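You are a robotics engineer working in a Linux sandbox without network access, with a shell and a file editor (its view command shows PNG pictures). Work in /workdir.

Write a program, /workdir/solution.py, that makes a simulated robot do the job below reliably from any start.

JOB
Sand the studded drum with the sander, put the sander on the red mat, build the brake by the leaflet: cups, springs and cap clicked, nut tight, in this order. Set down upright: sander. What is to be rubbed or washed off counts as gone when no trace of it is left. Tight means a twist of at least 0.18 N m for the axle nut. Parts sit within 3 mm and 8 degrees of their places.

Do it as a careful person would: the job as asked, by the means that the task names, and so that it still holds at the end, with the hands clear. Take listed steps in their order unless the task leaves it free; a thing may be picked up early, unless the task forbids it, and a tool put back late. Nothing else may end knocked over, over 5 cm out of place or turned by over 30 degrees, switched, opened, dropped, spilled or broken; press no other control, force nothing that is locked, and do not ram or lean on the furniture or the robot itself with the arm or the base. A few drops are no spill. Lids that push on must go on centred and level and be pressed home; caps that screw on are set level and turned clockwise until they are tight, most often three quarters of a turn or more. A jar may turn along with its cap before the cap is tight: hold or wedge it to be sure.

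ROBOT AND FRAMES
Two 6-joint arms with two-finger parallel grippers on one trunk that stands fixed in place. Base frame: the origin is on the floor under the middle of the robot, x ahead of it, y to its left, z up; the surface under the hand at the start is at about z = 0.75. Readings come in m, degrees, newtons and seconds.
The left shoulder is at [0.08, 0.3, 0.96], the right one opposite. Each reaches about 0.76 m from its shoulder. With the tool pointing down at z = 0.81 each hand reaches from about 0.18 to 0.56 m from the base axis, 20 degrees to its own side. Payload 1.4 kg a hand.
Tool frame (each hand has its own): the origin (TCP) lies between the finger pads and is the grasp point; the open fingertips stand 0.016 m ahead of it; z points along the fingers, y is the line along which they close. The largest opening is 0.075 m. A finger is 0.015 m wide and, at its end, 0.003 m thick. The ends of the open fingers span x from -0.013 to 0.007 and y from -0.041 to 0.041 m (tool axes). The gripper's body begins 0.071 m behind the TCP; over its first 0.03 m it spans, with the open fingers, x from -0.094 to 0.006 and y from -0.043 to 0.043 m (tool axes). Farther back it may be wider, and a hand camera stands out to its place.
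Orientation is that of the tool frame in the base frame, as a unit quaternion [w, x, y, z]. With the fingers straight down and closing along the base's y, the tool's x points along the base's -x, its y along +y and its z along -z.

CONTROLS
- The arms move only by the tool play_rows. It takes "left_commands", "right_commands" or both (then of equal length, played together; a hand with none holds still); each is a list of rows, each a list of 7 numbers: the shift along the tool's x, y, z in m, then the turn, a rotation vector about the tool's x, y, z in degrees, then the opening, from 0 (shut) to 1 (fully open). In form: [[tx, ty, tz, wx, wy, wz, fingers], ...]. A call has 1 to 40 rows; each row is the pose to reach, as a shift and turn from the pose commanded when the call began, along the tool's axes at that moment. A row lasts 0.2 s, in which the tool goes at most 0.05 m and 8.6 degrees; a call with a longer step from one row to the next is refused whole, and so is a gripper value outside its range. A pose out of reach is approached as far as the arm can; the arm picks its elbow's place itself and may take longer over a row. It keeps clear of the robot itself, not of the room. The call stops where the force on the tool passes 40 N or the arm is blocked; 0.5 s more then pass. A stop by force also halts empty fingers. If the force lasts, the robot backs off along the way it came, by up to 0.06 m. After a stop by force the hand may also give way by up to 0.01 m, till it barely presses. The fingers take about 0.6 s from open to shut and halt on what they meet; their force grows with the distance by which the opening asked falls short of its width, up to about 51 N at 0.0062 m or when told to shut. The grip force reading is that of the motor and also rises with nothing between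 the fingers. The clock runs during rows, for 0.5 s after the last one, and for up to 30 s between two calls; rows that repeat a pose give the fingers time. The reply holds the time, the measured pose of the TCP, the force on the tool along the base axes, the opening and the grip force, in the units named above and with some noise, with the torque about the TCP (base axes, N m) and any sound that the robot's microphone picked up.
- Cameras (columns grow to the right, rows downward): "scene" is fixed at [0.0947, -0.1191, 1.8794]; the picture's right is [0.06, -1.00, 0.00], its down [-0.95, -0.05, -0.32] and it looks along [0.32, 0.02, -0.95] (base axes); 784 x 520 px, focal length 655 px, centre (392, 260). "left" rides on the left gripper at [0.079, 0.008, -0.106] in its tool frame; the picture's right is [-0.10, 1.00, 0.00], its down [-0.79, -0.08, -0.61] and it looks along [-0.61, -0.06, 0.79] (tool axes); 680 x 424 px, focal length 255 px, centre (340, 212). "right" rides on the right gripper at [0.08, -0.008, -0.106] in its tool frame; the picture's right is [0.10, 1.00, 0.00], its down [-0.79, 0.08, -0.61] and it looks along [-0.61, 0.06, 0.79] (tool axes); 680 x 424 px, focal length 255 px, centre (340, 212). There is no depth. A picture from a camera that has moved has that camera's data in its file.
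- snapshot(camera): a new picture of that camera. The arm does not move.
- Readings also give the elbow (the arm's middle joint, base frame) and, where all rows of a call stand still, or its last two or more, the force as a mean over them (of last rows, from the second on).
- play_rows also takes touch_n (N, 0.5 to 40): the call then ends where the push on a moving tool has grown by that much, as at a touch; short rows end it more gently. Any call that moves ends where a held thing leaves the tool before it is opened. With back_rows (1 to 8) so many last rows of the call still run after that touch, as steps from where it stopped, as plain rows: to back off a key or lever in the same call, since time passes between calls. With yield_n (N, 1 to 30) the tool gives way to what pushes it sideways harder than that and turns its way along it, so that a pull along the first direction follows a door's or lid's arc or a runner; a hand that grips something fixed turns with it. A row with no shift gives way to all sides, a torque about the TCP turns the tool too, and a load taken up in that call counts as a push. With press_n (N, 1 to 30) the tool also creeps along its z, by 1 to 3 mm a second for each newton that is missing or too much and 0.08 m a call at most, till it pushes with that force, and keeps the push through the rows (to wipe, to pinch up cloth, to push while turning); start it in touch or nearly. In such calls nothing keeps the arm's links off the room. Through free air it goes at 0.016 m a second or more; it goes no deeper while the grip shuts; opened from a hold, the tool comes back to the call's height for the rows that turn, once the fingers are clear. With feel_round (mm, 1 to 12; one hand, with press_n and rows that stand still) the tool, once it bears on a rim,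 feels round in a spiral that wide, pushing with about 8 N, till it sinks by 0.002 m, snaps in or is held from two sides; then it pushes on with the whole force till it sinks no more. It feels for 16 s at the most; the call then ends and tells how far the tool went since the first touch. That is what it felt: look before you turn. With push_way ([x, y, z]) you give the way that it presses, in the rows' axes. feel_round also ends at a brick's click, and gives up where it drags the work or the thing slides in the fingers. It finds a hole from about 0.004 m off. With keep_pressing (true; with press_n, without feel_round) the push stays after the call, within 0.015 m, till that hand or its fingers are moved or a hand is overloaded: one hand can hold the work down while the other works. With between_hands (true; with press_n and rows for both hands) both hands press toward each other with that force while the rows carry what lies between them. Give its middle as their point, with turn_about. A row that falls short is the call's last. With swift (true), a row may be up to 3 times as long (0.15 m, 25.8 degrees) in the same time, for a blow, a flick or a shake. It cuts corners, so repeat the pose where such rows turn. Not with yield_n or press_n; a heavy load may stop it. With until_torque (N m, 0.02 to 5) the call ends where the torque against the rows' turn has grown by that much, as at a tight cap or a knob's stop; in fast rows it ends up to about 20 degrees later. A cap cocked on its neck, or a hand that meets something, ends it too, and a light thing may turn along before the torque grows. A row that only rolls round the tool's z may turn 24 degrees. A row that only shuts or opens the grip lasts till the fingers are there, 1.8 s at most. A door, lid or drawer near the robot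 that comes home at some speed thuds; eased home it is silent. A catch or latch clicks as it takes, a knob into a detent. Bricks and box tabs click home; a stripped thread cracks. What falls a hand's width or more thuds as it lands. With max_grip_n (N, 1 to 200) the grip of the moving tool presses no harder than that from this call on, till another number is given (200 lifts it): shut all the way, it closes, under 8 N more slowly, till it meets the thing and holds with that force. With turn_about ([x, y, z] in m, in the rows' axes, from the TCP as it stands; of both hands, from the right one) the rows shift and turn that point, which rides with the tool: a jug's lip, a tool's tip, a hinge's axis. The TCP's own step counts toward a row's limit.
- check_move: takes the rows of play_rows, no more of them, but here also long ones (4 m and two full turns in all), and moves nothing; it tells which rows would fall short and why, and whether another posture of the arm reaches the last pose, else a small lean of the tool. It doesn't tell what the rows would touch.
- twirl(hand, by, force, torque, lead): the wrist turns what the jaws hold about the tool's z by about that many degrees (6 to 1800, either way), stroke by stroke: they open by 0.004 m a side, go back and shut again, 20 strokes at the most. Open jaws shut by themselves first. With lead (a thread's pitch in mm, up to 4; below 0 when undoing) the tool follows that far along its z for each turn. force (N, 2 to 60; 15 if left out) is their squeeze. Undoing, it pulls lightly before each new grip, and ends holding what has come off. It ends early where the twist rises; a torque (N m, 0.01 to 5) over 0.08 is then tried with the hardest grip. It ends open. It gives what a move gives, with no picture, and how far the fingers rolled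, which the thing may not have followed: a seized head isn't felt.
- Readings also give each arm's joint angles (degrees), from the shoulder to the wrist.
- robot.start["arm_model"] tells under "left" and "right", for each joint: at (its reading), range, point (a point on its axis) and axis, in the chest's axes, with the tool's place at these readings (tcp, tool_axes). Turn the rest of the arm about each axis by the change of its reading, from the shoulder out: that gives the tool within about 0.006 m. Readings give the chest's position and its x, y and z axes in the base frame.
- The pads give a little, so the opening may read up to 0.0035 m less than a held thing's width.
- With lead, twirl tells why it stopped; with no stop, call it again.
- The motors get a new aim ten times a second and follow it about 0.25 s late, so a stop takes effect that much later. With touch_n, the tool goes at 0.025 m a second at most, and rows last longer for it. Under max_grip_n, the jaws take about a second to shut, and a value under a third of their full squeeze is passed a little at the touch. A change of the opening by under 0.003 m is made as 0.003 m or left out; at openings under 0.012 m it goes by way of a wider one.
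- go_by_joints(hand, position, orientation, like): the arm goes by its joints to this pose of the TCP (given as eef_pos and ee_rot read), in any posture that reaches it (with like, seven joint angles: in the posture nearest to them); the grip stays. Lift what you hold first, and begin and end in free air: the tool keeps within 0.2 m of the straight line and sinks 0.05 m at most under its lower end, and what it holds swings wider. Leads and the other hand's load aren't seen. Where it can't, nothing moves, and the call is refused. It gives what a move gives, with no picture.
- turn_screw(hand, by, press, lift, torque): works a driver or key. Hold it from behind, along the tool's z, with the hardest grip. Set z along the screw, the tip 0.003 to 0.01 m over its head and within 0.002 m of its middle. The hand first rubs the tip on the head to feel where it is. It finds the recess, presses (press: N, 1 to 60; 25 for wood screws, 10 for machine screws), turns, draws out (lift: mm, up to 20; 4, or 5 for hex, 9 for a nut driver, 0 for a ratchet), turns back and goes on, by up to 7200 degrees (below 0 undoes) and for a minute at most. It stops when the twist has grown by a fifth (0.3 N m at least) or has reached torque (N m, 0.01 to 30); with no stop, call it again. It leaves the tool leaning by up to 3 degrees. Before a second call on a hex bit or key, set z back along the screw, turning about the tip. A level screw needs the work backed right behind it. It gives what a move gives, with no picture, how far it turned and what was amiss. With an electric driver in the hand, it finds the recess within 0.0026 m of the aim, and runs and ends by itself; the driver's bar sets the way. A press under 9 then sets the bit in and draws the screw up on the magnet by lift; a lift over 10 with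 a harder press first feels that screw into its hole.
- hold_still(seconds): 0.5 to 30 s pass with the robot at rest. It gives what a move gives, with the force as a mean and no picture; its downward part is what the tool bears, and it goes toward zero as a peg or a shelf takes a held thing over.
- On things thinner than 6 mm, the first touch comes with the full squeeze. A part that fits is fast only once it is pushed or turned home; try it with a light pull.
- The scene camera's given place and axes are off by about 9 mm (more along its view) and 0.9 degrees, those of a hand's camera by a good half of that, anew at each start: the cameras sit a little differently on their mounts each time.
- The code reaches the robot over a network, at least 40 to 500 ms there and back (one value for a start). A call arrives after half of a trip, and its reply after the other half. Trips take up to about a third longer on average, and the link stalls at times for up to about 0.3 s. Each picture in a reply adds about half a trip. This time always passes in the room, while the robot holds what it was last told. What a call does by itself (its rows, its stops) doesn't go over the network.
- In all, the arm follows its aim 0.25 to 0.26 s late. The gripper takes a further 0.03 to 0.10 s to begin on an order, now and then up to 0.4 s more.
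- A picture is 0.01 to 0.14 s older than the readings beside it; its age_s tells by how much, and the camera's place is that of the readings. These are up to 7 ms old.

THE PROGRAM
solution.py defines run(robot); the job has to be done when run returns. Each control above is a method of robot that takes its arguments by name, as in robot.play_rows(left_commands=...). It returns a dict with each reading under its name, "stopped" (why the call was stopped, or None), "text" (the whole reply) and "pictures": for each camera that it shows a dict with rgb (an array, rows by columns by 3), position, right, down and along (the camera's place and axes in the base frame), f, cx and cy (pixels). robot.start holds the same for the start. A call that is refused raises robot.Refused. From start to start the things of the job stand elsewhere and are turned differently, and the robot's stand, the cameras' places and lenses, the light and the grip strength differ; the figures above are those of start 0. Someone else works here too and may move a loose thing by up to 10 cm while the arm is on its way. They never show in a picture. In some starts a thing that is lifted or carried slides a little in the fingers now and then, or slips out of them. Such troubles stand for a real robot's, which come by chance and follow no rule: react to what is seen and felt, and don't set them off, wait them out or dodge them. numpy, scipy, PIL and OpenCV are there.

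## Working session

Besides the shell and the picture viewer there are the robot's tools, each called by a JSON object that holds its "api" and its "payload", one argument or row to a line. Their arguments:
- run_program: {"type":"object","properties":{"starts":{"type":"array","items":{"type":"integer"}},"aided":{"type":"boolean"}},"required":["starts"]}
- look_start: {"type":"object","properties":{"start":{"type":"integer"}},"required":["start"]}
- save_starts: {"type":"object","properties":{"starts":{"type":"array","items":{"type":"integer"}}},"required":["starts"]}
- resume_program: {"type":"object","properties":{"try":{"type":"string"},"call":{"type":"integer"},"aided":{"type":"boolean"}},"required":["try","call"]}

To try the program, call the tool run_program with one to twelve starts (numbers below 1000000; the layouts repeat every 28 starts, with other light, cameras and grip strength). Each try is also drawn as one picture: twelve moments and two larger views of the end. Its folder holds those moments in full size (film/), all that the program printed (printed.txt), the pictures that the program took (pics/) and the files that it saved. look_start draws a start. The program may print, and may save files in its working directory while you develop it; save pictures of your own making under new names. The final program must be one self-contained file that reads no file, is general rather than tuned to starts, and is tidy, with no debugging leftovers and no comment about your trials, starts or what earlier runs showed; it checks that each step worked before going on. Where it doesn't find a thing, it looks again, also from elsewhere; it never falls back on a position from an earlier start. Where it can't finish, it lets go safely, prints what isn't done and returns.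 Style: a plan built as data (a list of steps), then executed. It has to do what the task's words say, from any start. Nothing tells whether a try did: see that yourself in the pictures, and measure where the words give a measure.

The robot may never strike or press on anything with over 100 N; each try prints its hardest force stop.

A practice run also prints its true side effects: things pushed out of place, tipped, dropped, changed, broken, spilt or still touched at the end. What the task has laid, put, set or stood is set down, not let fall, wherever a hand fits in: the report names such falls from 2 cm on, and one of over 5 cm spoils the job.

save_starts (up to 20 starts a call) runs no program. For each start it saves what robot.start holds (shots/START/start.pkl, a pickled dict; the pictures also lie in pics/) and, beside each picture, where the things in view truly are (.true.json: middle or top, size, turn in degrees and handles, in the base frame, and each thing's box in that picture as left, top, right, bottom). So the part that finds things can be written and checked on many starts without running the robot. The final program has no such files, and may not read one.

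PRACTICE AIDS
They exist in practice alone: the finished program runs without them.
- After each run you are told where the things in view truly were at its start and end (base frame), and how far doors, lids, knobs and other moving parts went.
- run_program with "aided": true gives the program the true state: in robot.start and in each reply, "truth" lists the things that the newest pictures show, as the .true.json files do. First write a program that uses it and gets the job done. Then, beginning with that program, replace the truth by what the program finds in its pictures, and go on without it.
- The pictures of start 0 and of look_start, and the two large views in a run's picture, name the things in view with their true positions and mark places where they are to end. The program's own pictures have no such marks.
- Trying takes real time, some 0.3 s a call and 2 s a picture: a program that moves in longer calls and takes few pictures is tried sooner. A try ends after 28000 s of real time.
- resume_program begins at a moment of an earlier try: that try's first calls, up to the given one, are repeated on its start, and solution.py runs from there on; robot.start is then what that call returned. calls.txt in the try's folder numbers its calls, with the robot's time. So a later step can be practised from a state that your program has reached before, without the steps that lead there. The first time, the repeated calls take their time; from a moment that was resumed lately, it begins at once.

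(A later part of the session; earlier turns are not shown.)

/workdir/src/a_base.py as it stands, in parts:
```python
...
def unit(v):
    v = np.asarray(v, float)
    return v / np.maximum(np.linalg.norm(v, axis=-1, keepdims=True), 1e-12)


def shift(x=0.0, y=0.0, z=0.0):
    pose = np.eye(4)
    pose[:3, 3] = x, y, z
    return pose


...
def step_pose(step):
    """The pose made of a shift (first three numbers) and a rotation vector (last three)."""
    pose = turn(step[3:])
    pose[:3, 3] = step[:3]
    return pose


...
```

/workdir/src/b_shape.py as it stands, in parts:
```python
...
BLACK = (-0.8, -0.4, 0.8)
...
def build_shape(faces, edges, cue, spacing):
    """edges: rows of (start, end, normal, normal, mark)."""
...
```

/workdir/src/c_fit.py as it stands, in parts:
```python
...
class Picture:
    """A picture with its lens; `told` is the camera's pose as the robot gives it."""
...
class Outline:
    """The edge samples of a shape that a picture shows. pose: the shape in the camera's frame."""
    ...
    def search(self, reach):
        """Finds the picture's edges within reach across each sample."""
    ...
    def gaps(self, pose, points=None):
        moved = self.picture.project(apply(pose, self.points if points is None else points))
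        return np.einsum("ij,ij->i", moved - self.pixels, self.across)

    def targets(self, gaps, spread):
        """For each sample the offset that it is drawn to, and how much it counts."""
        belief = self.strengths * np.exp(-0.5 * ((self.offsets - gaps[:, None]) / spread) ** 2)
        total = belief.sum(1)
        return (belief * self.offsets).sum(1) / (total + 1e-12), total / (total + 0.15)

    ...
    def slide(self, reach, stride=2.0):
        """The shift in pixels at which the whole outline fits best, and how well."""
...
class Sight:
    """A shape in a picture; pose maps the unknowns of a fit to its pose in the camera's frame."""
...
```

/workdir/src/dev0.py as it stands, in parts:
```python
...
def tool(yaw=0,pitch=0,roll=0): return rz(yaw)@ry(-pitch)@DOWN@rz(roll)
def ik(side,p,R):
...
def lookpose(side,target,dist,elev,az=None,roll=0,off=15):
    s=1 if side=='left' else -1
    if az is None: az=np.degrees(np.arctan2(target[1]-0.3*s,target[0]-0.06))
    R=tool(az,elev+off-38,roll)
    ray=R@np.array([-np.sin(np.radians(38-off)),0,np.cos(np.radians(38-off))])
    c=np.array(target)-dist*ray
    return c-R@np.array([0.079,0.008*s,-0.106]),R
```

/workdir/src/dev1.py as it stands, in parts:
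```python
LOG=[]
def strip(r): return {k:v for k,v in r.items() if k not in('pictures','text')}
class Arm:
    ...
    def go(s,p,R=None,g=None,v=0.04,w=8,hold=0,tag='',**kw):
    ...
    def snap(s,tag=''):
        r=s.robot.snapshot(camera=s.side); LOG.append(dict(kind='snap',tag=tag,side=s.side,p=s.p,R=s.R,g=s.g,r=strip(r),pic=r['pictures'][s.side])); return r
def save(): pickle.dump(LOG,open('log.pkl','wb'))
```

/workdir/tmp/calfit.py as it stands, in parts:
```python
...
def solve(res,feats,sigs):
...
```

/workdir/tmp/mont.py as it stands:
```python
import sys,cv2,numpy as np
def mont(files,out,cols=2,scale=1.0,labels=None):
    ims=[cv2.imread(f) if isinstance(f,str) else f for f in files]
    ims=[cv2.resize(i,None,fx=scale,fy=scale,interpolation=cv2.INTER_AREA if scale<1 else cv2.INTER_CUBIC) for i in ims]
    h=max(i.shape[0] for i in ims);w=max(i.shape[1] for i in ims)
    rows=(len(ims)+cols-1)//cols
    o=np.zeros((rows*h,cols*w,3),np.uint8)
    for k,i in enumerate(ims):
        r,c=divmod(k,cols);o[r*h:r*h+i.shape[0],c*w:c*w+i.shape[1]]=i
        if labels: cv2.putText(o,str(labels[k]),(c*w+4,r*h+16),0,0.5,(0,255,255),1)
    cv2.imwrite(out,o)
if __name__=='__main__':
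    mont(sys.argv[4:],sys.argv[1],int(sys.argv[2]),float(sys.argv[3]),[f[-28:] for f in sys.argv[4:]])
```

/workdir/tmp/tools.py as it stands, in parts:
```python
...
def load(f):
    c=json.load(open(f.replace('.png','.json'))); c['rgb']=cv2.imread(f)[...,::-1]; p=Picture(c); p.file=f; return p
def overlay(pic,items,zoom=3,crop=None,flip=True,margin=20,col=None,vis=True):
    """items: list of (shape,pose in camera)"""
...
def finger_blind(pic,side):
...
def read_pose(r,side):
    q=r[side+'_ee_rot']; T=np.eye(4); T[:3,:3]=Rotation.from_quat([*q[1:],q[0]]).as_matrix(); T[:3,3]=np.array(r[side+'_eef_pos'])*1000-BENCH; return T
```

View /workdir/tmp/m1.png

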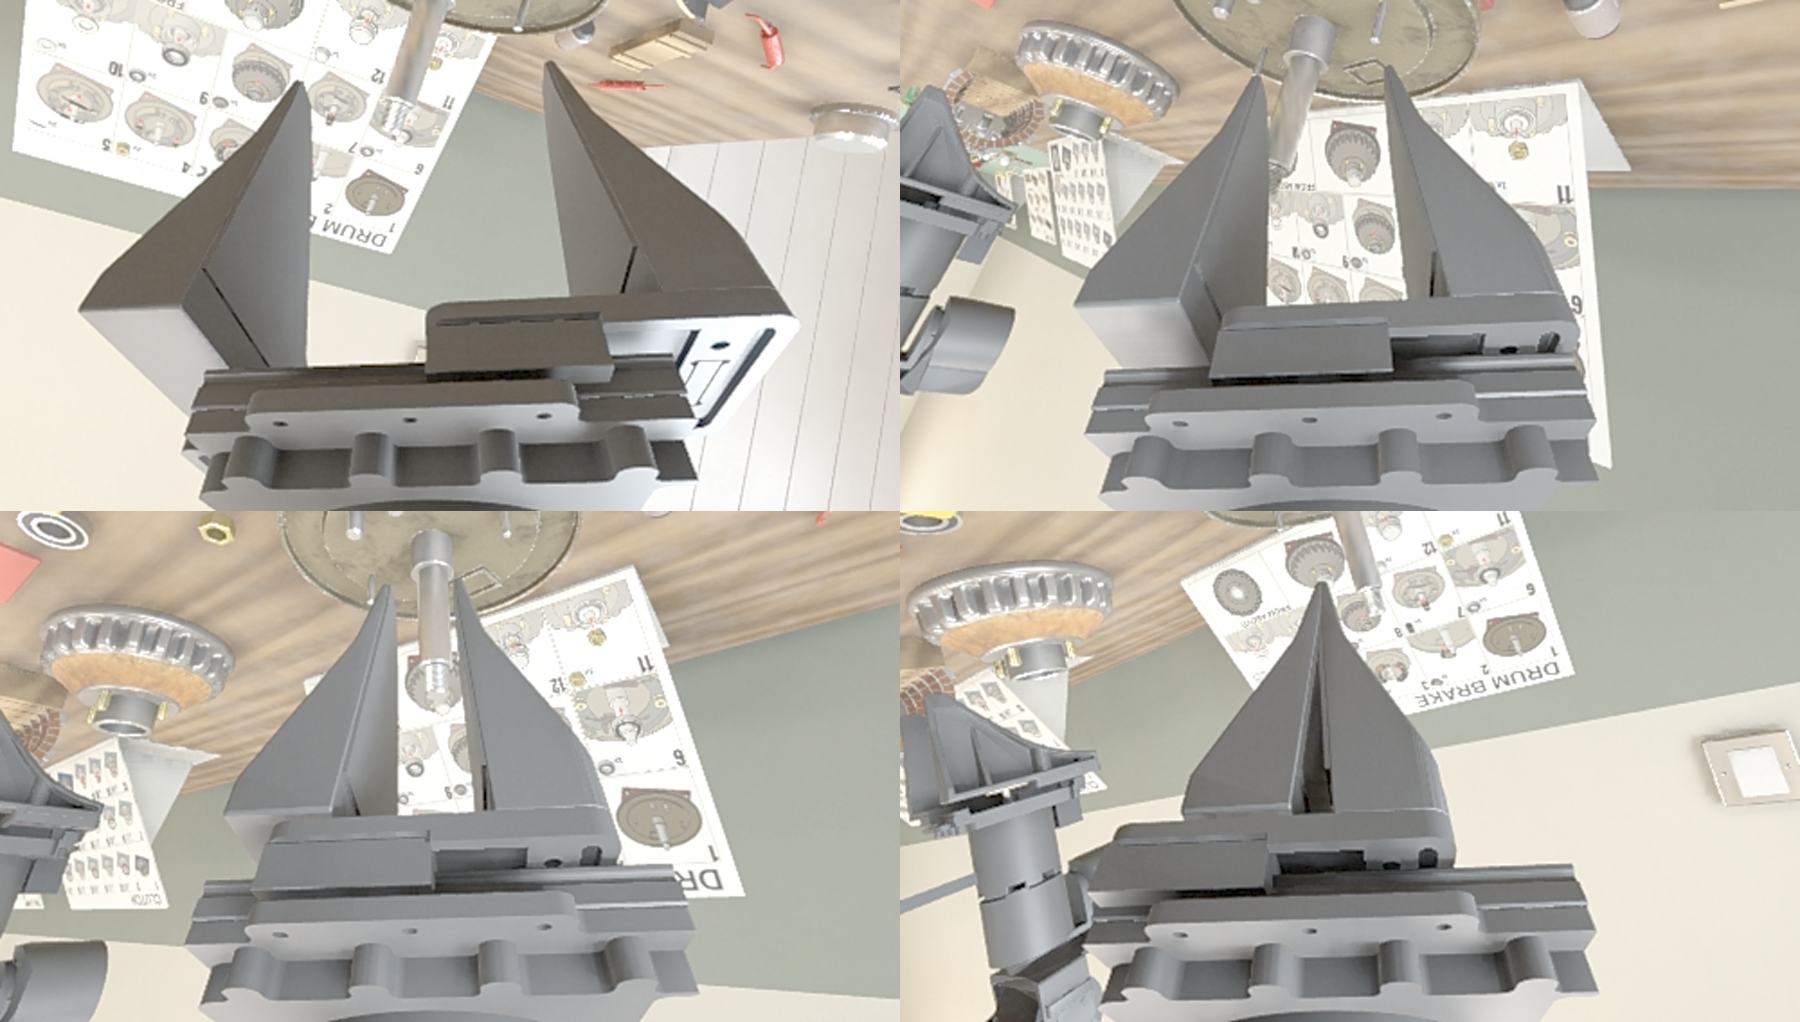

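View /workdir/tmp/m2.png

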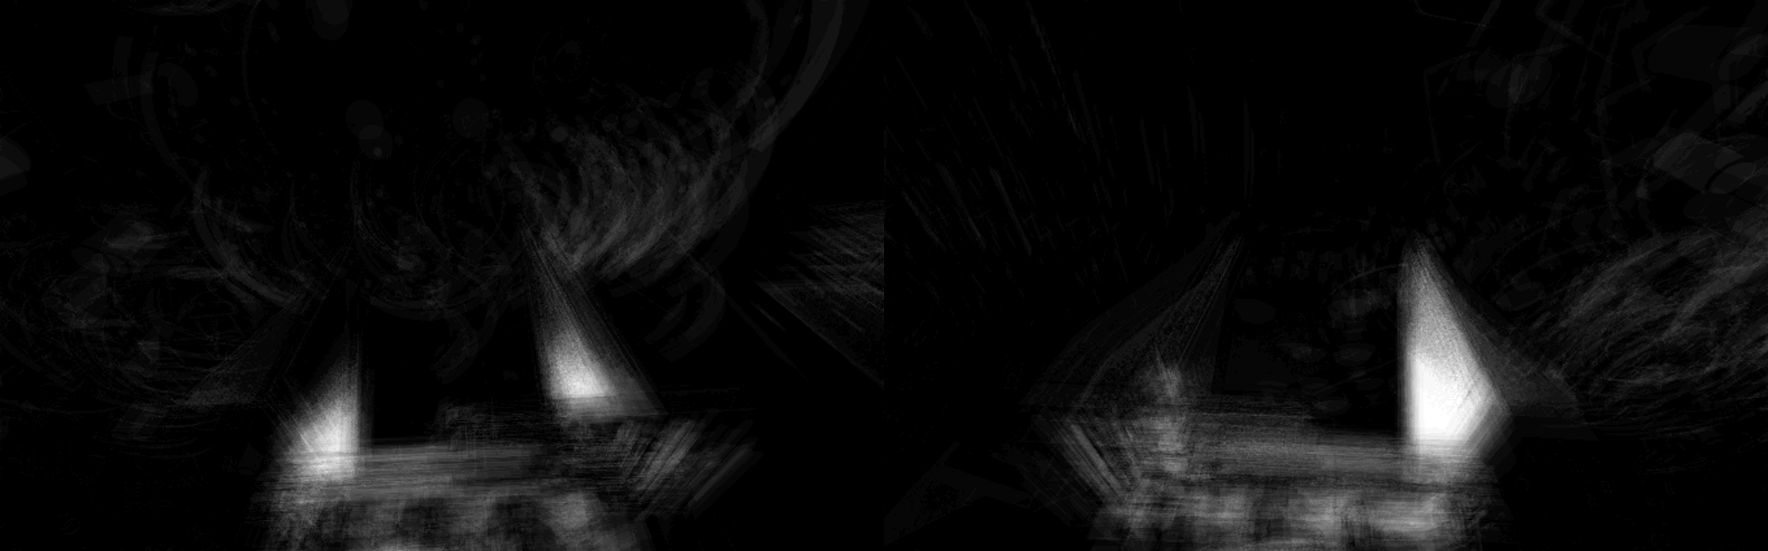

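```bash
cd /workdir; export OMP_NUM_THREADS=1; cat > tmp/run2.py <<'E'
LIM=np.array([[-148,173],[-88,118],[20,170],[-85,85],[5,175],[-112,112]])
def okq(q): return q is not None and (q>LIM[:,0]).all() and (q<LIM[:,1]).all()
def run(robot):
    LOG.append(dict(kind='start',r=strip(robot.start)))
    L=Arm(robot,'left'); R=Arm(robot,'right')
    L.go(L.p+[0,0,0.1]); R.go(R.p+[0,0,0.1])
    tgt=np.array([0.33,0.08,0.95])
    L.go(tgt,tool(-10,0))
    p,Ro=lookpose('right',tgt+[0.02,0,0.05],0.23,85,70,0,22)
    print(p,ik('right',p,Ro))
    R.go(p,Ro,hold=2)
    for yaw,g in [(-20,1),(-20,0),(25,0.5),(65,1),(65,0),(-60,1),(-110,1),(-110,0),(-145,0.5)]:
        Ro=tool(yaw,0); c=tgt-0.044*tool(-10,0)[:,0]+0.044*Ro[:,0]
        L.go(c,Ro,g=g,hold=4); R.snap('grip')
    L.go([0.35,0.3,0.98],tool(0,0),g=1)
    R.go([0.35,-0.3,0.98],tool(0,20))
    T={'drum':[0.523,-0.371,0.80],'sander':[0.367,-0.126,0.768],'mat':[0.36,-0.32,0.755],'bearing':[0.388,-0.208,0.756],'nut':[0.465,-0.121,0.756],'washer':[0.365,-0.015,0.763]}
    for n,t in T.items():
        az0=np.degrees(np.arctan2(t[1]+0.3,t[0]-0.06))
        for daz,el in [(0,25),(-35,55),(35,62)]+([(0,78),(50,75),(30,35),(0,10)] if n=='drum' else []):
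            p,Ro=lookpose('right',t,0.26 if n=='drum' else 0.16,el,az0+daz,0,15 if n=='drum' else 10)
            if not okq(ik('right',p,Ro)): print(n,daz,el,'no'); continue
            if n!='drum' and p[2]<0.795: p[2]=0.795
            if n=='drum' and p[2]<0.875: p[2]=0.875
            R.go([R.p[0],R.p[1],max(R.p[2],0.89)]); R.go([p[0],p[1],max(p[2],0.89)],Ro); R.go(p,Ro,hold=1); R.snap(n)
    save()
E
cat src/dev0.py src/dev1.py tmp/run2.py > solution.py; cat tmp/rect.py
```

```text
import cv2,json,numpy as np,sys
def cam(f):
    c=json.load(open(f.replace('.png','.json'))); c={k:np.array(v) for k,v in c.items()}; c['bgr']=cv2.imread(f); return c
def proj(c,P):
    d=P-c['position']; z=d@c['along']; return np.stack([c['cx']+c['f']*(d@c['right'])/z,c['cy']+c['f']*(d@c['down'])/z],-1)
def rect(c,o,u,v,w,h,res):
    X,Y=np.meshgrid((np.arange(int(w/res))*res-w/2),(np.arange(int(h/res))*res-h/2))
    P=np.array(o)+X[...,None]*u+Y[...,None]*v
    m=proj(c,P).astype(np.float32)
    return cv2.remap(c['bgr'],m[...,0],m[...,1],cv2.INTER_CUBIC)
```

{"api": "run_program", "payload": {
  "starts": [0],
  "aided": true
}}

```text
start 0: the program ran to its end; ended at 151 s after 104 calls; force stops 0; side effects: none; picture: runs/008_start0/film.png
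truly, at the start (base frame, m): sander middle [0.367, -0.126, 0.768], turned -90.0 degrees; studded drum middle [0.523, -0.371, 0.798], turned 101.0 degrees; red mat top [0.36, -0.32, 0.755], turned -90.0 degrees; wheel cylinder middle [0.629, 0.152, 0.763], turned 180.0 degrees; relined shoe middle [0.464, 0.366, 0.764], turned 89.0 degrees; wheel bearing middle [0.477, 0.453, 0.756], turned 87.0 degrees; relined shoe middle [0.465, 0.161, 0.764], turned -76.0 degrees; wheel bearing middle [0.388, -0.208, 0.756], turned 142.0 degrees; spacer tube middle [0.457, 0.276, 0.772], turned 149.0 degrees; axle washer middle [0.365, -0.015, 0.763], turned -90.0 degrees; hold-down cup middle [0.32, 0.405, 0.756], turned -104.0 degrees; hold-down cup middle [0.343, 0.332, 0.756], turned -99.0 degrees; return spring middle [0.555, 0.267, 0.754], turned -125.0 degrees; return spring middle [0.724, 0.267, 0.754], turned -31.0 degrees; axle nut middle [0.465, -0.121, 0.756], turned -44.0 degrees; dust cap middle [0.601, 0.418, 0.765], turned -26.0 degrees
truly, at the end (base frame, m): sander middle [0.367, -0.126, 0.768], turned -90.0 degrees; studded drum middle [0.523, -0.371, 0.798], turned 101.0 degrees; red mat top [0.36, -0.32, 0.755], turned -90.0 degrees; wheel cylinder middle [0.629, 0.152, 0.763], turned 180.0 degrees; relined shoe middle [0.464, 0.366, 0.764], turned 89.0 degrees; wheel bearing middle [0.477, 0.453, 0.756], turned 87.0 degrees; relined shoe middle [0.465, 0.161, 0.764], turned -76.0 degrees; wheel bearing middle [0.388, -0.208, 0.756], turned 142.0 degrees; spacer tube middle [0.457, 0.276, 0.772], turned 149.0 degrees; axle washer middle [0.365, -0.015, 0.763], turned -90.0 degrees; hold-down cup middle [0.32, 0.405, 0.756], turned -104.0 degrees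; hold-down cup middle [0.343, 0.332, 0.756], turned -99.0 degrees; return spring middle [0.555, 0.267, 0.754], turned -125.0 degrees; return spring middle [0.724, 0.267, 0.754], turned -31.0 degrees; axle nut middle [0.465, -0.121, 0.756], turned -44.0 degrees; dust cap middle [0.601, 0.418, 0.765], turned -26.0 degrees
[ 0.30764628 -0.01297547  1.05581167] [ 37.94264087 -18.82465063 127.79542106   5.39632063  60.29631055
 -12.64942071]
drum 0 25 no
drum 0 10 no
```

```bash
cd /workdir; export OMP_NUM_THREADS=1; cat >> tmp/tools.py <<'E'
def snaps(run,tag=None):
    L=pickle.load(open(f'runs/{run}/log.pkl','rb')); out=[]; last=L[0]['r']
    for l in L:
        if l['kind']=='snap':
            p=Picture(l['pic']); p.side=l['side']; p.tag=l['tag']; p.r=last; p.l=l
            if tag is None or l['tag']==tag: out.append(p)
        else: last=l['r']
    return out
def show(p,crop=None,zoom=1,flip=True,gamma=1):
    im=p.rgb[...,::-1]
    if crop is not None: im=im[crop[1]:crop[3],crop[0]:crop[2]]
    if gamma!=1: im=(255*(im/255.)**gamma).astype(np.uint8)
    if flip: im=im[::-1,::-1]
    return cv2.resize(im,None,fx=zoom,fy=zoom,interpolation=cv2.INTER_CUBIC)
E
cat > tmp/a.py <<'E'
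from tools import *
mont([show(p,(140,0,540,300),1.5,gamma=.6) for p in snaps('008_start0','grip')],'tmp/m1.png',3)
mont([show(p,(140,0,540,300),1.5) for p in snaps('008_start0','drum')],'tmp/m2.png',3)
E
python tmp/a.py
```

```text
(no output)
```

View /workdir/tmp/m1.png

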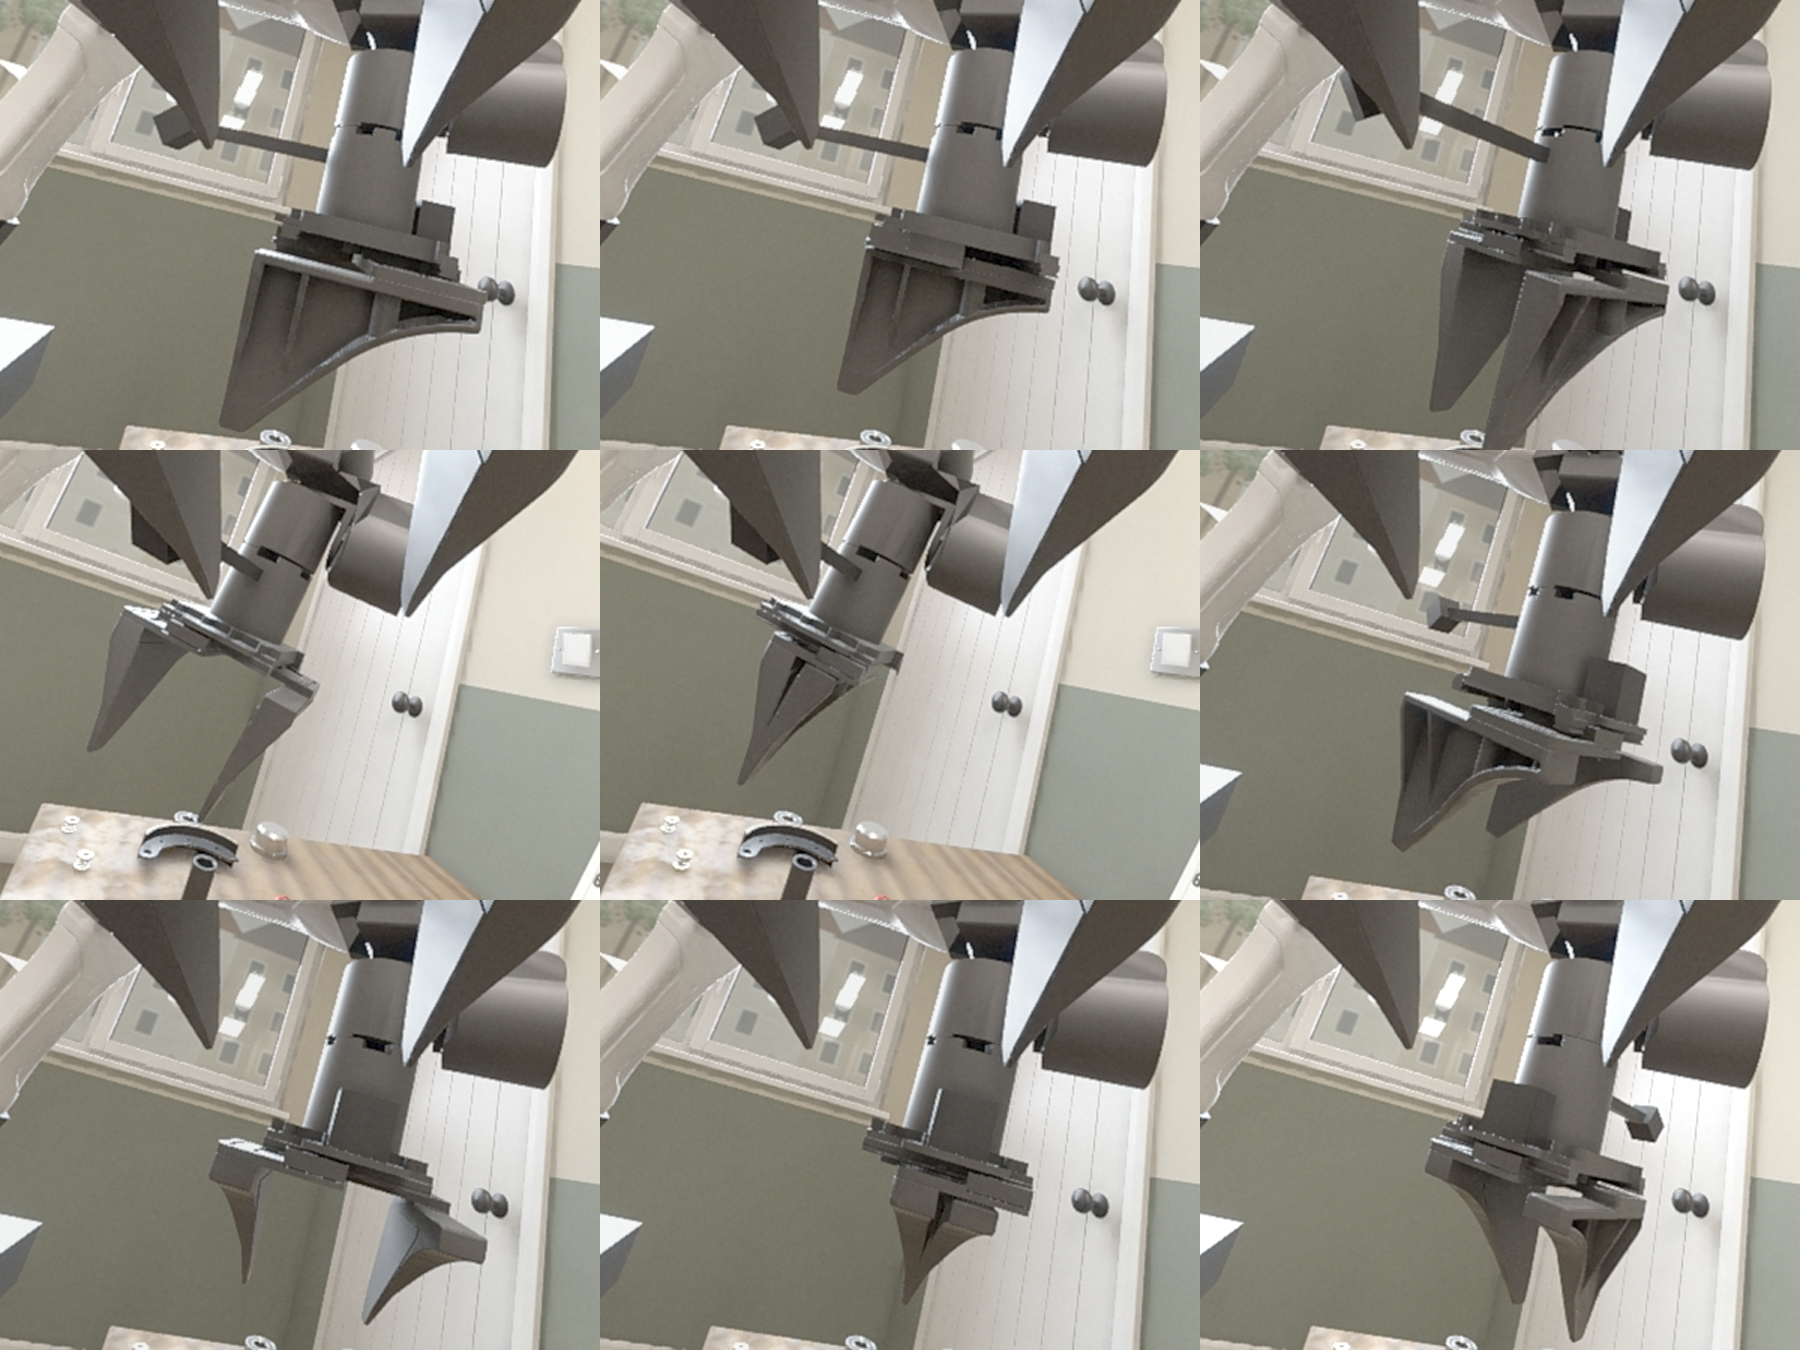

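View /workdir/tmp/m2.png

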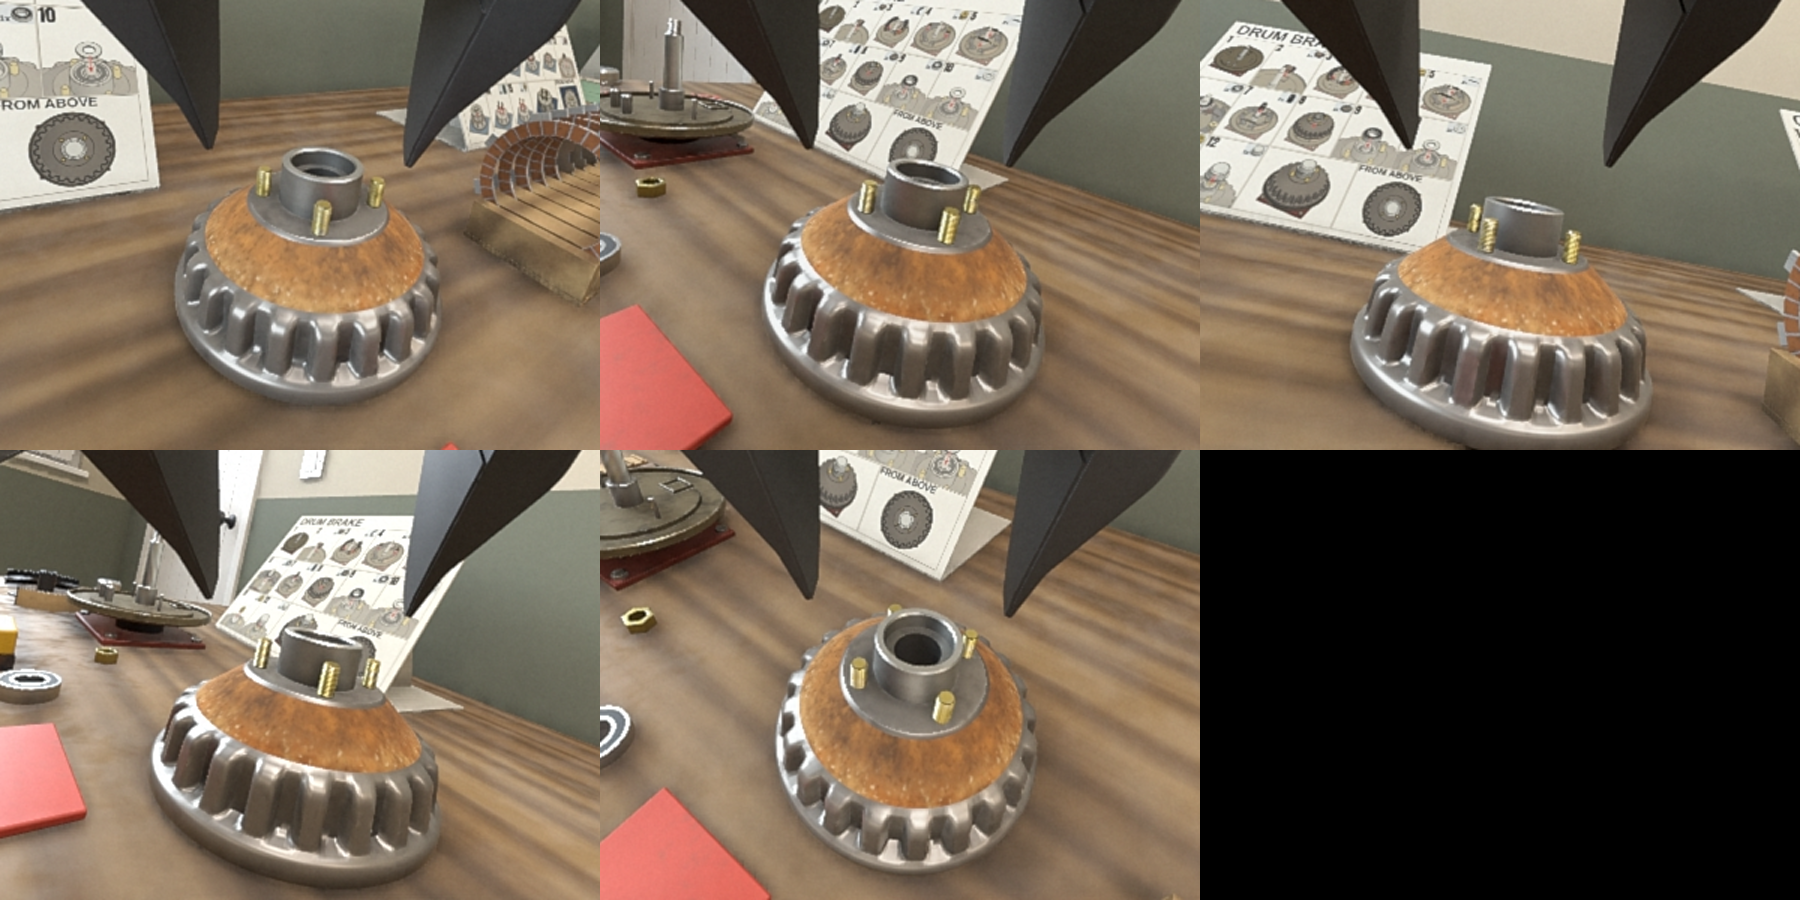

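```bash
cd /workdir; export OMP_NUM_THREADS=1; cat >> src/b_shape.py <<'E'
def loft(sections, cue, marks=(1, 1, 1, 1), ends=(1, 1), spacing=2.0):
    """A body through counter-clockwise sections, lowest first; marks: of the edges along it."""
    grid = np.asarray(sections, float)
    a, b, c, d = grid[:-1], np.roll(grid[:-1], -1, 1), np.roll(grid[1:], -1, 1), grid[1:]
    normal = unit(np.cross(c - a, d - b))
    caps = [unit(np.cross(end[1] - end[0], end[2] - end[1])) for end in (grid[0, ::-1], grid[-1])]
    faces = list(np.stack([np.stack([a, b, c], -2), np.stack([a, c, d], -2)]).reshape(-1, 3, 3))
    edges = []
    for j in range(grid.shape[1]):
        edges += [(a[i, j], d[i, j], normal[i, j], normal[i, j - 1], marks[j]) for i in range(len(a))]
        edges += [(a[0, j], b[0, j], normal[0, j], caps[0], ends[0]),
                  (d[-1, j], c[-1, j], normal[-1, j], caps[1], ends[1])]
        if j >= 2:
            faces += [grid[0, [0, j, j - 1]], grid[-1, [0, j - 1, j]]]
    return build_shape(faces, edges, cue, spacing)


E
cat > tmp/ba.py <<'E'
from tools import *
def bundle(views,make,par,free,blocks,spreads=(4,3,2,1.5,1,.7,.7),verbose=True,psig=2.0):
    """views: list of dict(pic,arg,pose=f(blocks)->4x4 shape in camera,keys=[block names],others=faces); make(par,arg)->Shape
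    blocks: {name:(x,sigma)} ; modifies x in place"""
    par=dict(par); p0=dict(par); m=len(free); names=list(blocks); off={}; n=0
    for k in names: off[k]=n; n+=len(blocks[k][0])
    X={k:blocks[k][0] for k in names}; sig=np.concatenate([np.array(blocks[k][1],float) for k in names]+[np.zeros(0)])
    for sp in spreads:
        SH={}
        for v in views:
            a=v.get('arg')
            if a in SH: continue
            sh=make(par,a); D=[]
            for k in free:
                for e in (0.01,-0.01,0.002):
                    s2=make({**par,k:par[k]+e},a)
                    if len(s2.points)==len(sh.points): break
                D.append((s2.points-sh.points)/e if len(s2.points)==len(sh.points) else sh.points*0)
            SH[a]=(sh,np.array(D).reshape(m,len(sh.points),3))
        Ms=[Outline(v['pic'],SH[v.get('arg')][0],v['pose'](X),v.get('others',NO_FACES)).search(sp*2+1) for v in views]
        dp=np.zeros(m)
        for it in range(4):
            H=np.zeros((n+m,)*2); b=np.zeros(n+m); tot=[]
            for v,M in zip(views,Ms):
                if not len(M.index): v['score']=0; continue
                D=SH[v.get('arg')][1][:,M.index]; P=v['pose'](X)
                pts=M.points+np.tensordot(dp,D,1)
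                g=M.gaps(P,pts); t,w=M.targets(g,sp); J=[]; ix=[]
                for k in v['keys']:
                    for j in range(len(X[k])):
                        X[k][j]+=.01; J.append((M.gaps(v['pose'](X),pts)-g)/.01); X[k][j]-=.01; ix.append(off[k]+j)
                J+=[(M.gaps(P,pts+.01*d)-g)/.01 for d in D]; ix+=list(range(n,n+m))
                J=np.array(J).T; v['score']=w.mean(); tot.append((w.mean(),np.sqrt((w*(t-g)**2).sum()/(w.sum()+1e-9)))); w=w*v.get('w',1)
                H[np.ix_(ix,ix)]+=J.T@(J*w[:,None]); b[ix]+=J.T@(w*(t-g))
            x=np.concatenate([X[k] for k in names]+[np.array([par[k]-p0[k] for k in free])+dp]); s=np.r_[sig,np.full(m,psig)]
            H+=np.diag(s**-2.); b-=x/s**2
            d=np.linalg.solve(H,b)
            for k in names: X[k]+=d[off[k]:off[k]+len(X[k])]
            dp+=d[n:]
        for k,x in zip(free,dp): par[k]+=x
        if verbose: print(sp,np.mean(tot,0))
    return par
def rnd(p): return {k:round(float(v),2) for k,v in p.items()}
E
cat > tmp/fing.py <<'E'
from ba import *
ZS=[-52,-40,-28,-16,-4,8,14,16]
def make(p,w):
    out=None
    for s in (1,-1):
        sec=[]
        for k,z in enumerate(ZS):
            g=lambda n:p[f'{n}{k}']
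            if k==len(ZS)-1: z=p['zt']
            q=[(g('xf'),g('yif')),(g('xn'),g('yi')),(g('xn'),g('yo')),(g('xf'),g('yof'))]
            q=[(x,s*(y+w/2+p['dw']),z) for x,y in q]
            sec.append(q if s>0 else q[::-1])
        f=loft(sec,BLACK,ends=(0,1),spacing=1.5); out=f if out is None else out+f
    return out
par={'zt':16,'dw':0}
for k,(xn,xf,yi,yo,yof) in enumerate([(6,-55,2.5,19,17),(6,-39,2,15.5,13),(6,-30,1.5,11,9),(6,-21,1,7.5,6),(6,-14,.3,4.5,4),(6,-6,0,3,3),(6,-3,0,2.2,2.2),(4.5,-1,0,1.5,1.5)]):
    par.update({f'xn{k}':xn,f'xf{k}':xf,f'yi{k}':yi,f'yif{k}':yi,f'yo{k}':yo,f'yof{k}':yof})
MN={'left':step_pose(np.array([79.65,7.67,-105.5,-28.45,-31.37,91.77])),'right':step_pose(np.array([79.6,-7.65,-106.05,-30.58,-27.71,81.09]))}
if __name__=='__main__':
    ims=[]
    S=snaps('007_start0')
    for p in [S[0],S[5],S[30],S[35]]:
        w=p.r[p.side+'_opening']*1000
        ims.append(overlay(p,[(make(par,w),inv(MN[p.side]))],2,(120,150,560,350)))
    G=snaps('008_start0','grip')
    for p in [G[0],G[3],G[6],G[7]]:
        w=p.r['left_opening']*1000
        ims.append(overlay(p,[(make(par,w),inv(p.told)@read_pose(p.r,'left'))],2,(120,0,560,200)))
    mont(ims,'tmp/m1.png',2)
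E
python tmp/fing.py
```

```text
(no output)
```

View /workdir/tmp/m1.png

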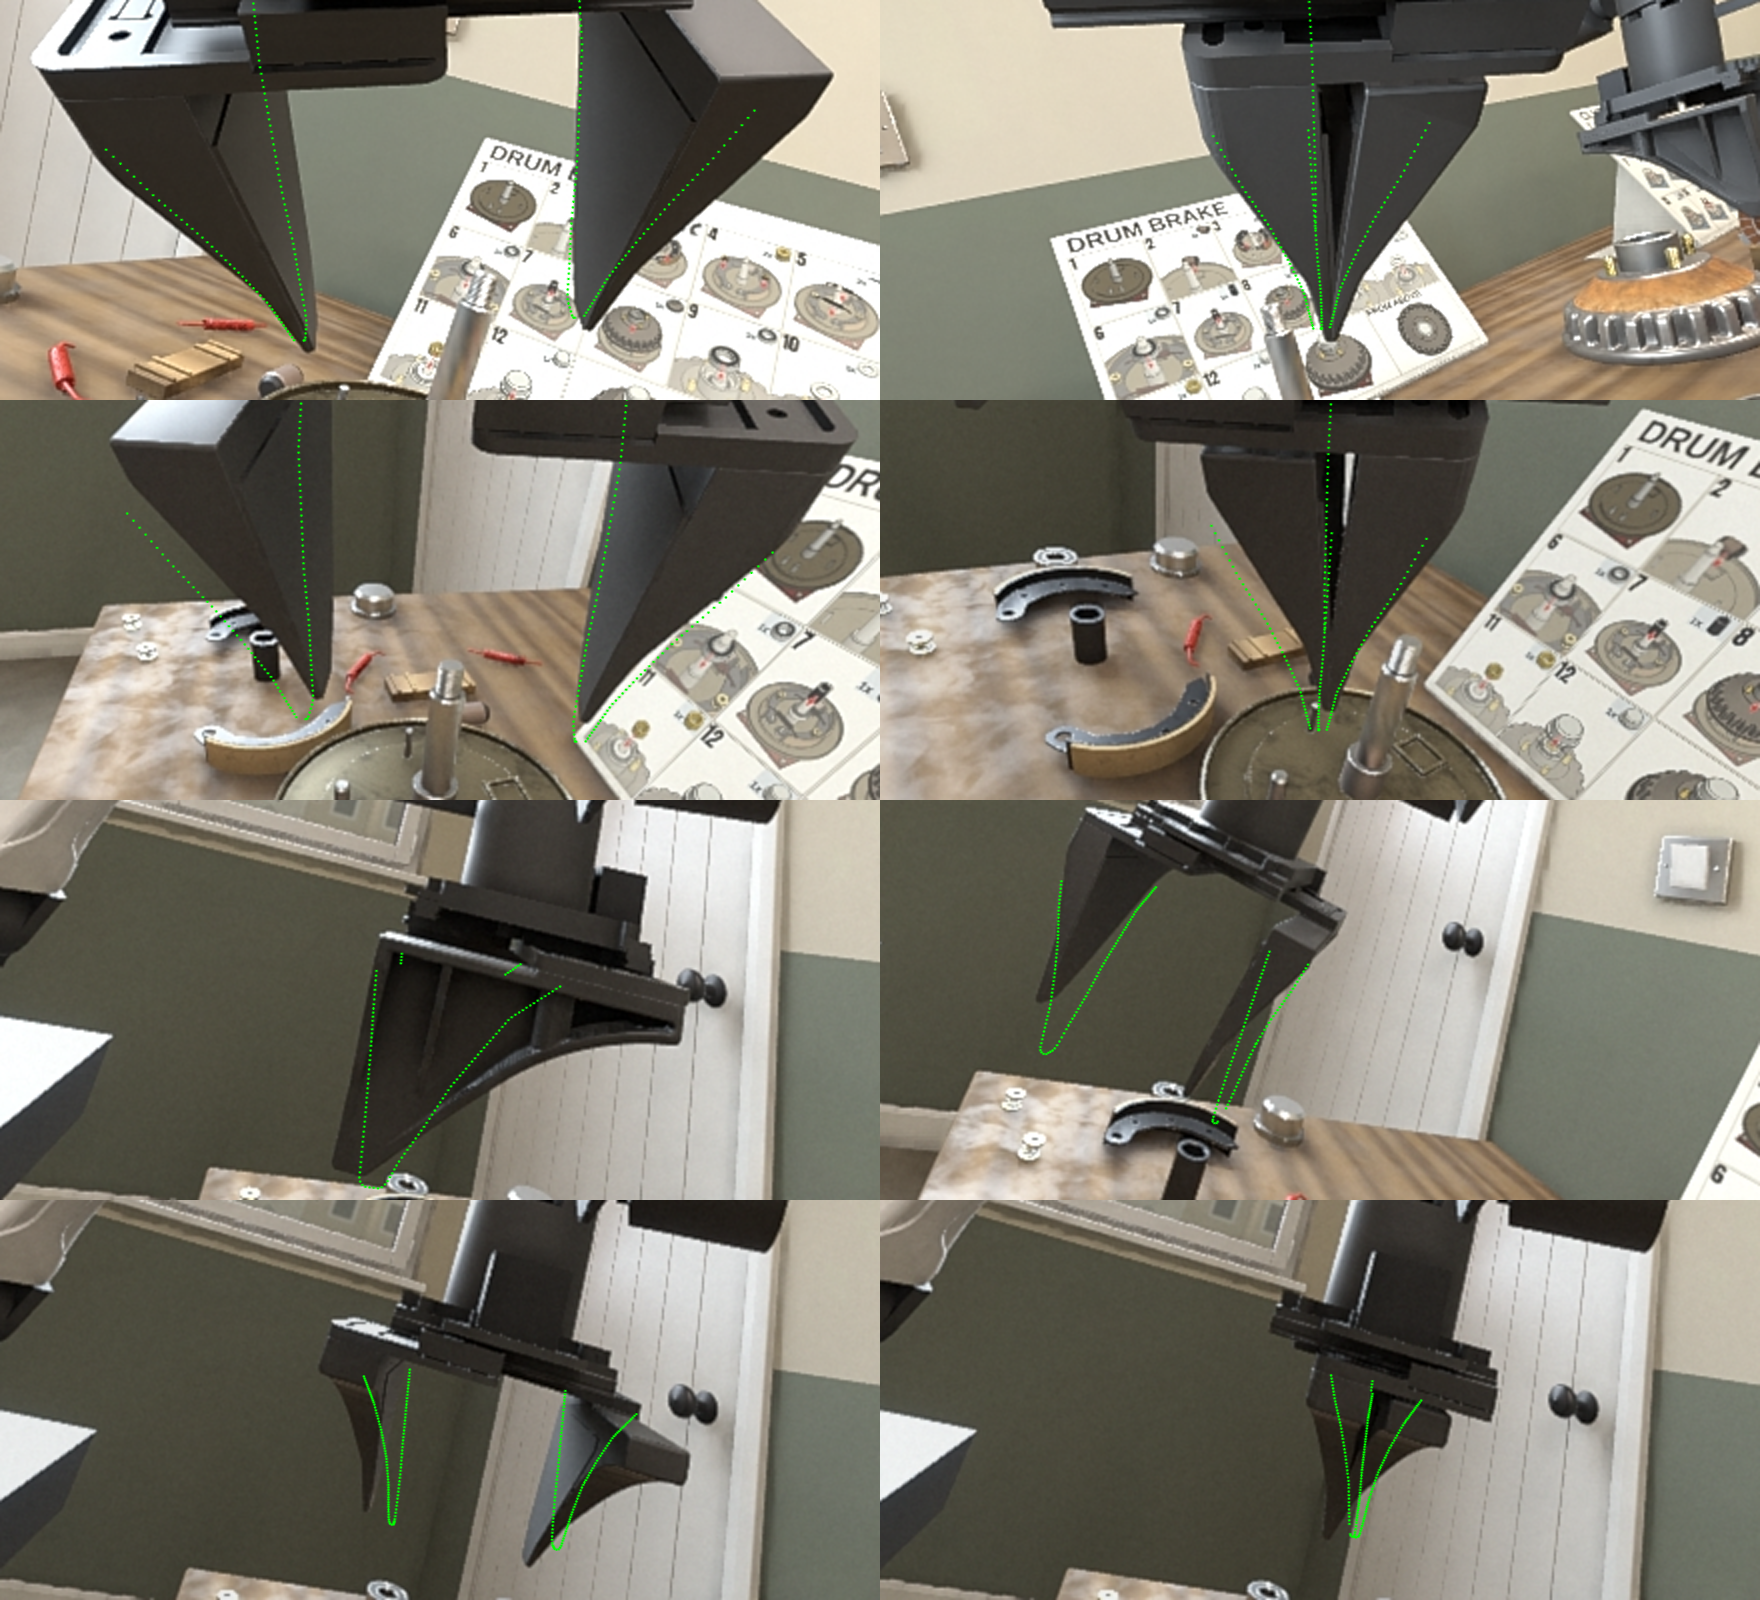

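```bash
cd /workdir; export OMP_NUM_THREADS=1; cat > tmp/a.py <<'E'
from fing import *
for k,v in enumerate([-66,-48,-35,-24,-15,-6.5,-3,-1]): par[f'xf{k}']=v
for k,v in enumerate([21.5,17,12,8,5,3,2.3,1.5]): par[f'yo{k}']=v
views=[];blocks={}
def add(p,side,key,w):
    p.blind[305:]=1
    if key not in blocks:
        sh=make(par,w); P=inv(MN[side]); d,sc=Outline(p,sh,P).slide(20)
        x0=np.r_[-d*125/255,0,0,0,0]
        x,_=fit([Sight(p,sh,lambda x:inv(MN[side]@step_pose(x)))],[3,3,3,.4,.4,.4],start=x0)
        blocks[key]=(x,[3,3,3,.35,.35,.35])
    views.append(dict(pic=p,arg=w,keys=[key],pose=lambda X,key=key,side=side:inv(MN[side]@step_pose(X[key]))))
for s in (0,3,11,20):
    S=snaps(f'007_start{s}')
    for side in SIDES:
        T=[p for p in S if p.side==side]
        for p in T[:20]:
            w=p.l['g']*75.
            if w==75 or (s,side) in blocks: add(p,side,(s,side),w)
for s in range(40):
    for side in SIDES:
        add(load(f'shots/{s}/pics/000_{side}.png'),side,(s,side),75.)
for k,p in enumerate(snaps('008_start0','grip')):
    finger_blind(p,'right'); w=p.l and float(np.round(p.r['left_opening']*1000/37.5)*37.5)
    sh=make(par,w); P=inv(p.told)@read_pose(p.r,'left'); d,sc=Outline(p,sh,P).slide(36)
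    P=shift(*(d*P[2,3]/255))@P
    x,_=fit([Sight(p,sh,lambda x:P@step_pose(x))],[8,8,8,3,3,3])
    blocks[k]=(x,[8,8,8,3,3,3]); views.append(dict(pic=p,arg=w,keys=[k],w=4,pose=lambda X,k=k,P=P:P@step_pose(X[k])))
free=[k for k in par]
par=bundle(views,make,par,free,blocks,spreads=(3,2,1.5,1,.7,.7),psig=1.0)
for n in ['xn','xf','yi','yif','yo','yof']: print(n,np.array([par[f'{n}{k}'] for k in range(8)]))
print(par['zt'],par['dw'])
M=np.array([v[0] for k,v in blocks.items() if isinstance(k,tuple)]); print(M[::2].mean(0),M[1::2].mean(0),M.std(0))
for s in (0,3,11,20): print(s,blocks[(s,'left')][0],blocks[(s,'right')][0])
print(np.array([v['score'] for v in views[-89:]]))
pickle.dump((par,{k:v[0] for k,v in blocks.items()}),open('tmp/fing.pkl','wb'))
X={k:v[0] for k,v in blocks.items()}
mont([overlay(v['pic'],[(make(par,v['arg']),v['pose'](X))],2,(200,150,500,290) if i<3 else (200,20,500,160)) for i,v in enumerate([views[0],views[5],views[23],views[-9],views[-6],views[-3]])],'tmp/m1.png',3)
E
time python tmp/a.py
```

```text
3 [0.79 0.81]
2 [0.76 0.69]
1.5 [0.73 0.56]
1 [0.7  0.45]
0.7 [0.65 0.35]
0.7 [0.63 0.32]
xn [7.29 7.09 7.22 7.19 7.03 8.47 5.28 3.15]
xf [-66.18 -51.04 -39.66 -29.69 -18.09  -7.3   -0.94  -1.1 ]
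yi [ 2.93 -0.19  0.52  0.88  0.71  0.93  3.11 -0.77]
yif [ 2.98  3.55  2.62  2.09  1.75  0.99  1.33 -1.07]
yo [23.42 18.6  13.39  8.42  6.37  3.08  3.35  1.38]
yof [15.84 10.1   6.18  2.1   1.14  1.03  1.37  1.67]
14.59518418615612 -0.8031150958991137
[ 0.39  1.38 -4.06 -0.03  0.   -0.07] [ 0.38  2.36 -4.14 -0.08 -0.   -0.05] [2.93 3.48 4.92 0.22 0.18 0.28]
0 [ 2.65  3.39 -5.89 -0.53  0.03 -0.58] [  3.22  -3.74 -12.03  -0.01   0.01  -0.36]
3 [-3.02  7.92  2.28  0.59  0.1  -0.08] [ 1.29  7.05  1.86 -0.15 -0.36 -0.  ]
11 [ 1.06  2.78 -6.69 -0.03  0.1   0.27] [-0.48  5.92 -9.73 -0.14 -0.15 -0.08]
20 [-7.51  0.62 -0.64 -0.26  0.2  -0.1 ] [-0.72  5.85  1.24 -0.16 -0.02  0.05]
[0.63 0.71 0.72 0.68 0.68 0.72 0.73 0.72 0.7  0.66 0.63 0.69 0.61 0.68 0.67 0.72 0.58 0.69 0.65 0.66 0.73 0.7  0.7  0.69 0.69 0.67 0.73 0.75 0.68 0.67 0.66 0.71 0.7  0.63 0.68 0.63 0.64 0.62 0.63
 0.63 0.65 0.58 0.64 0.59 0.62 0.56 0.58 0.6  0.71 0.69 0.73 0.69 0.69 0.68 0.64 0.71 0.65 0.75 0.73 0.72 0.65 0.68 0.67 0.68 0.7  0.65 0.69 0.68 0.57 0.74 0.67 0.63 0.65 0.7  0.61 0.7  0.4  0.72
 0.71 0.69 0.56 0.25 0.6  0.65 0.49 0.53 0.49 0.43 0.65]
real	0m19.165s
user	0m17.558s
sys	0m1.532s
```

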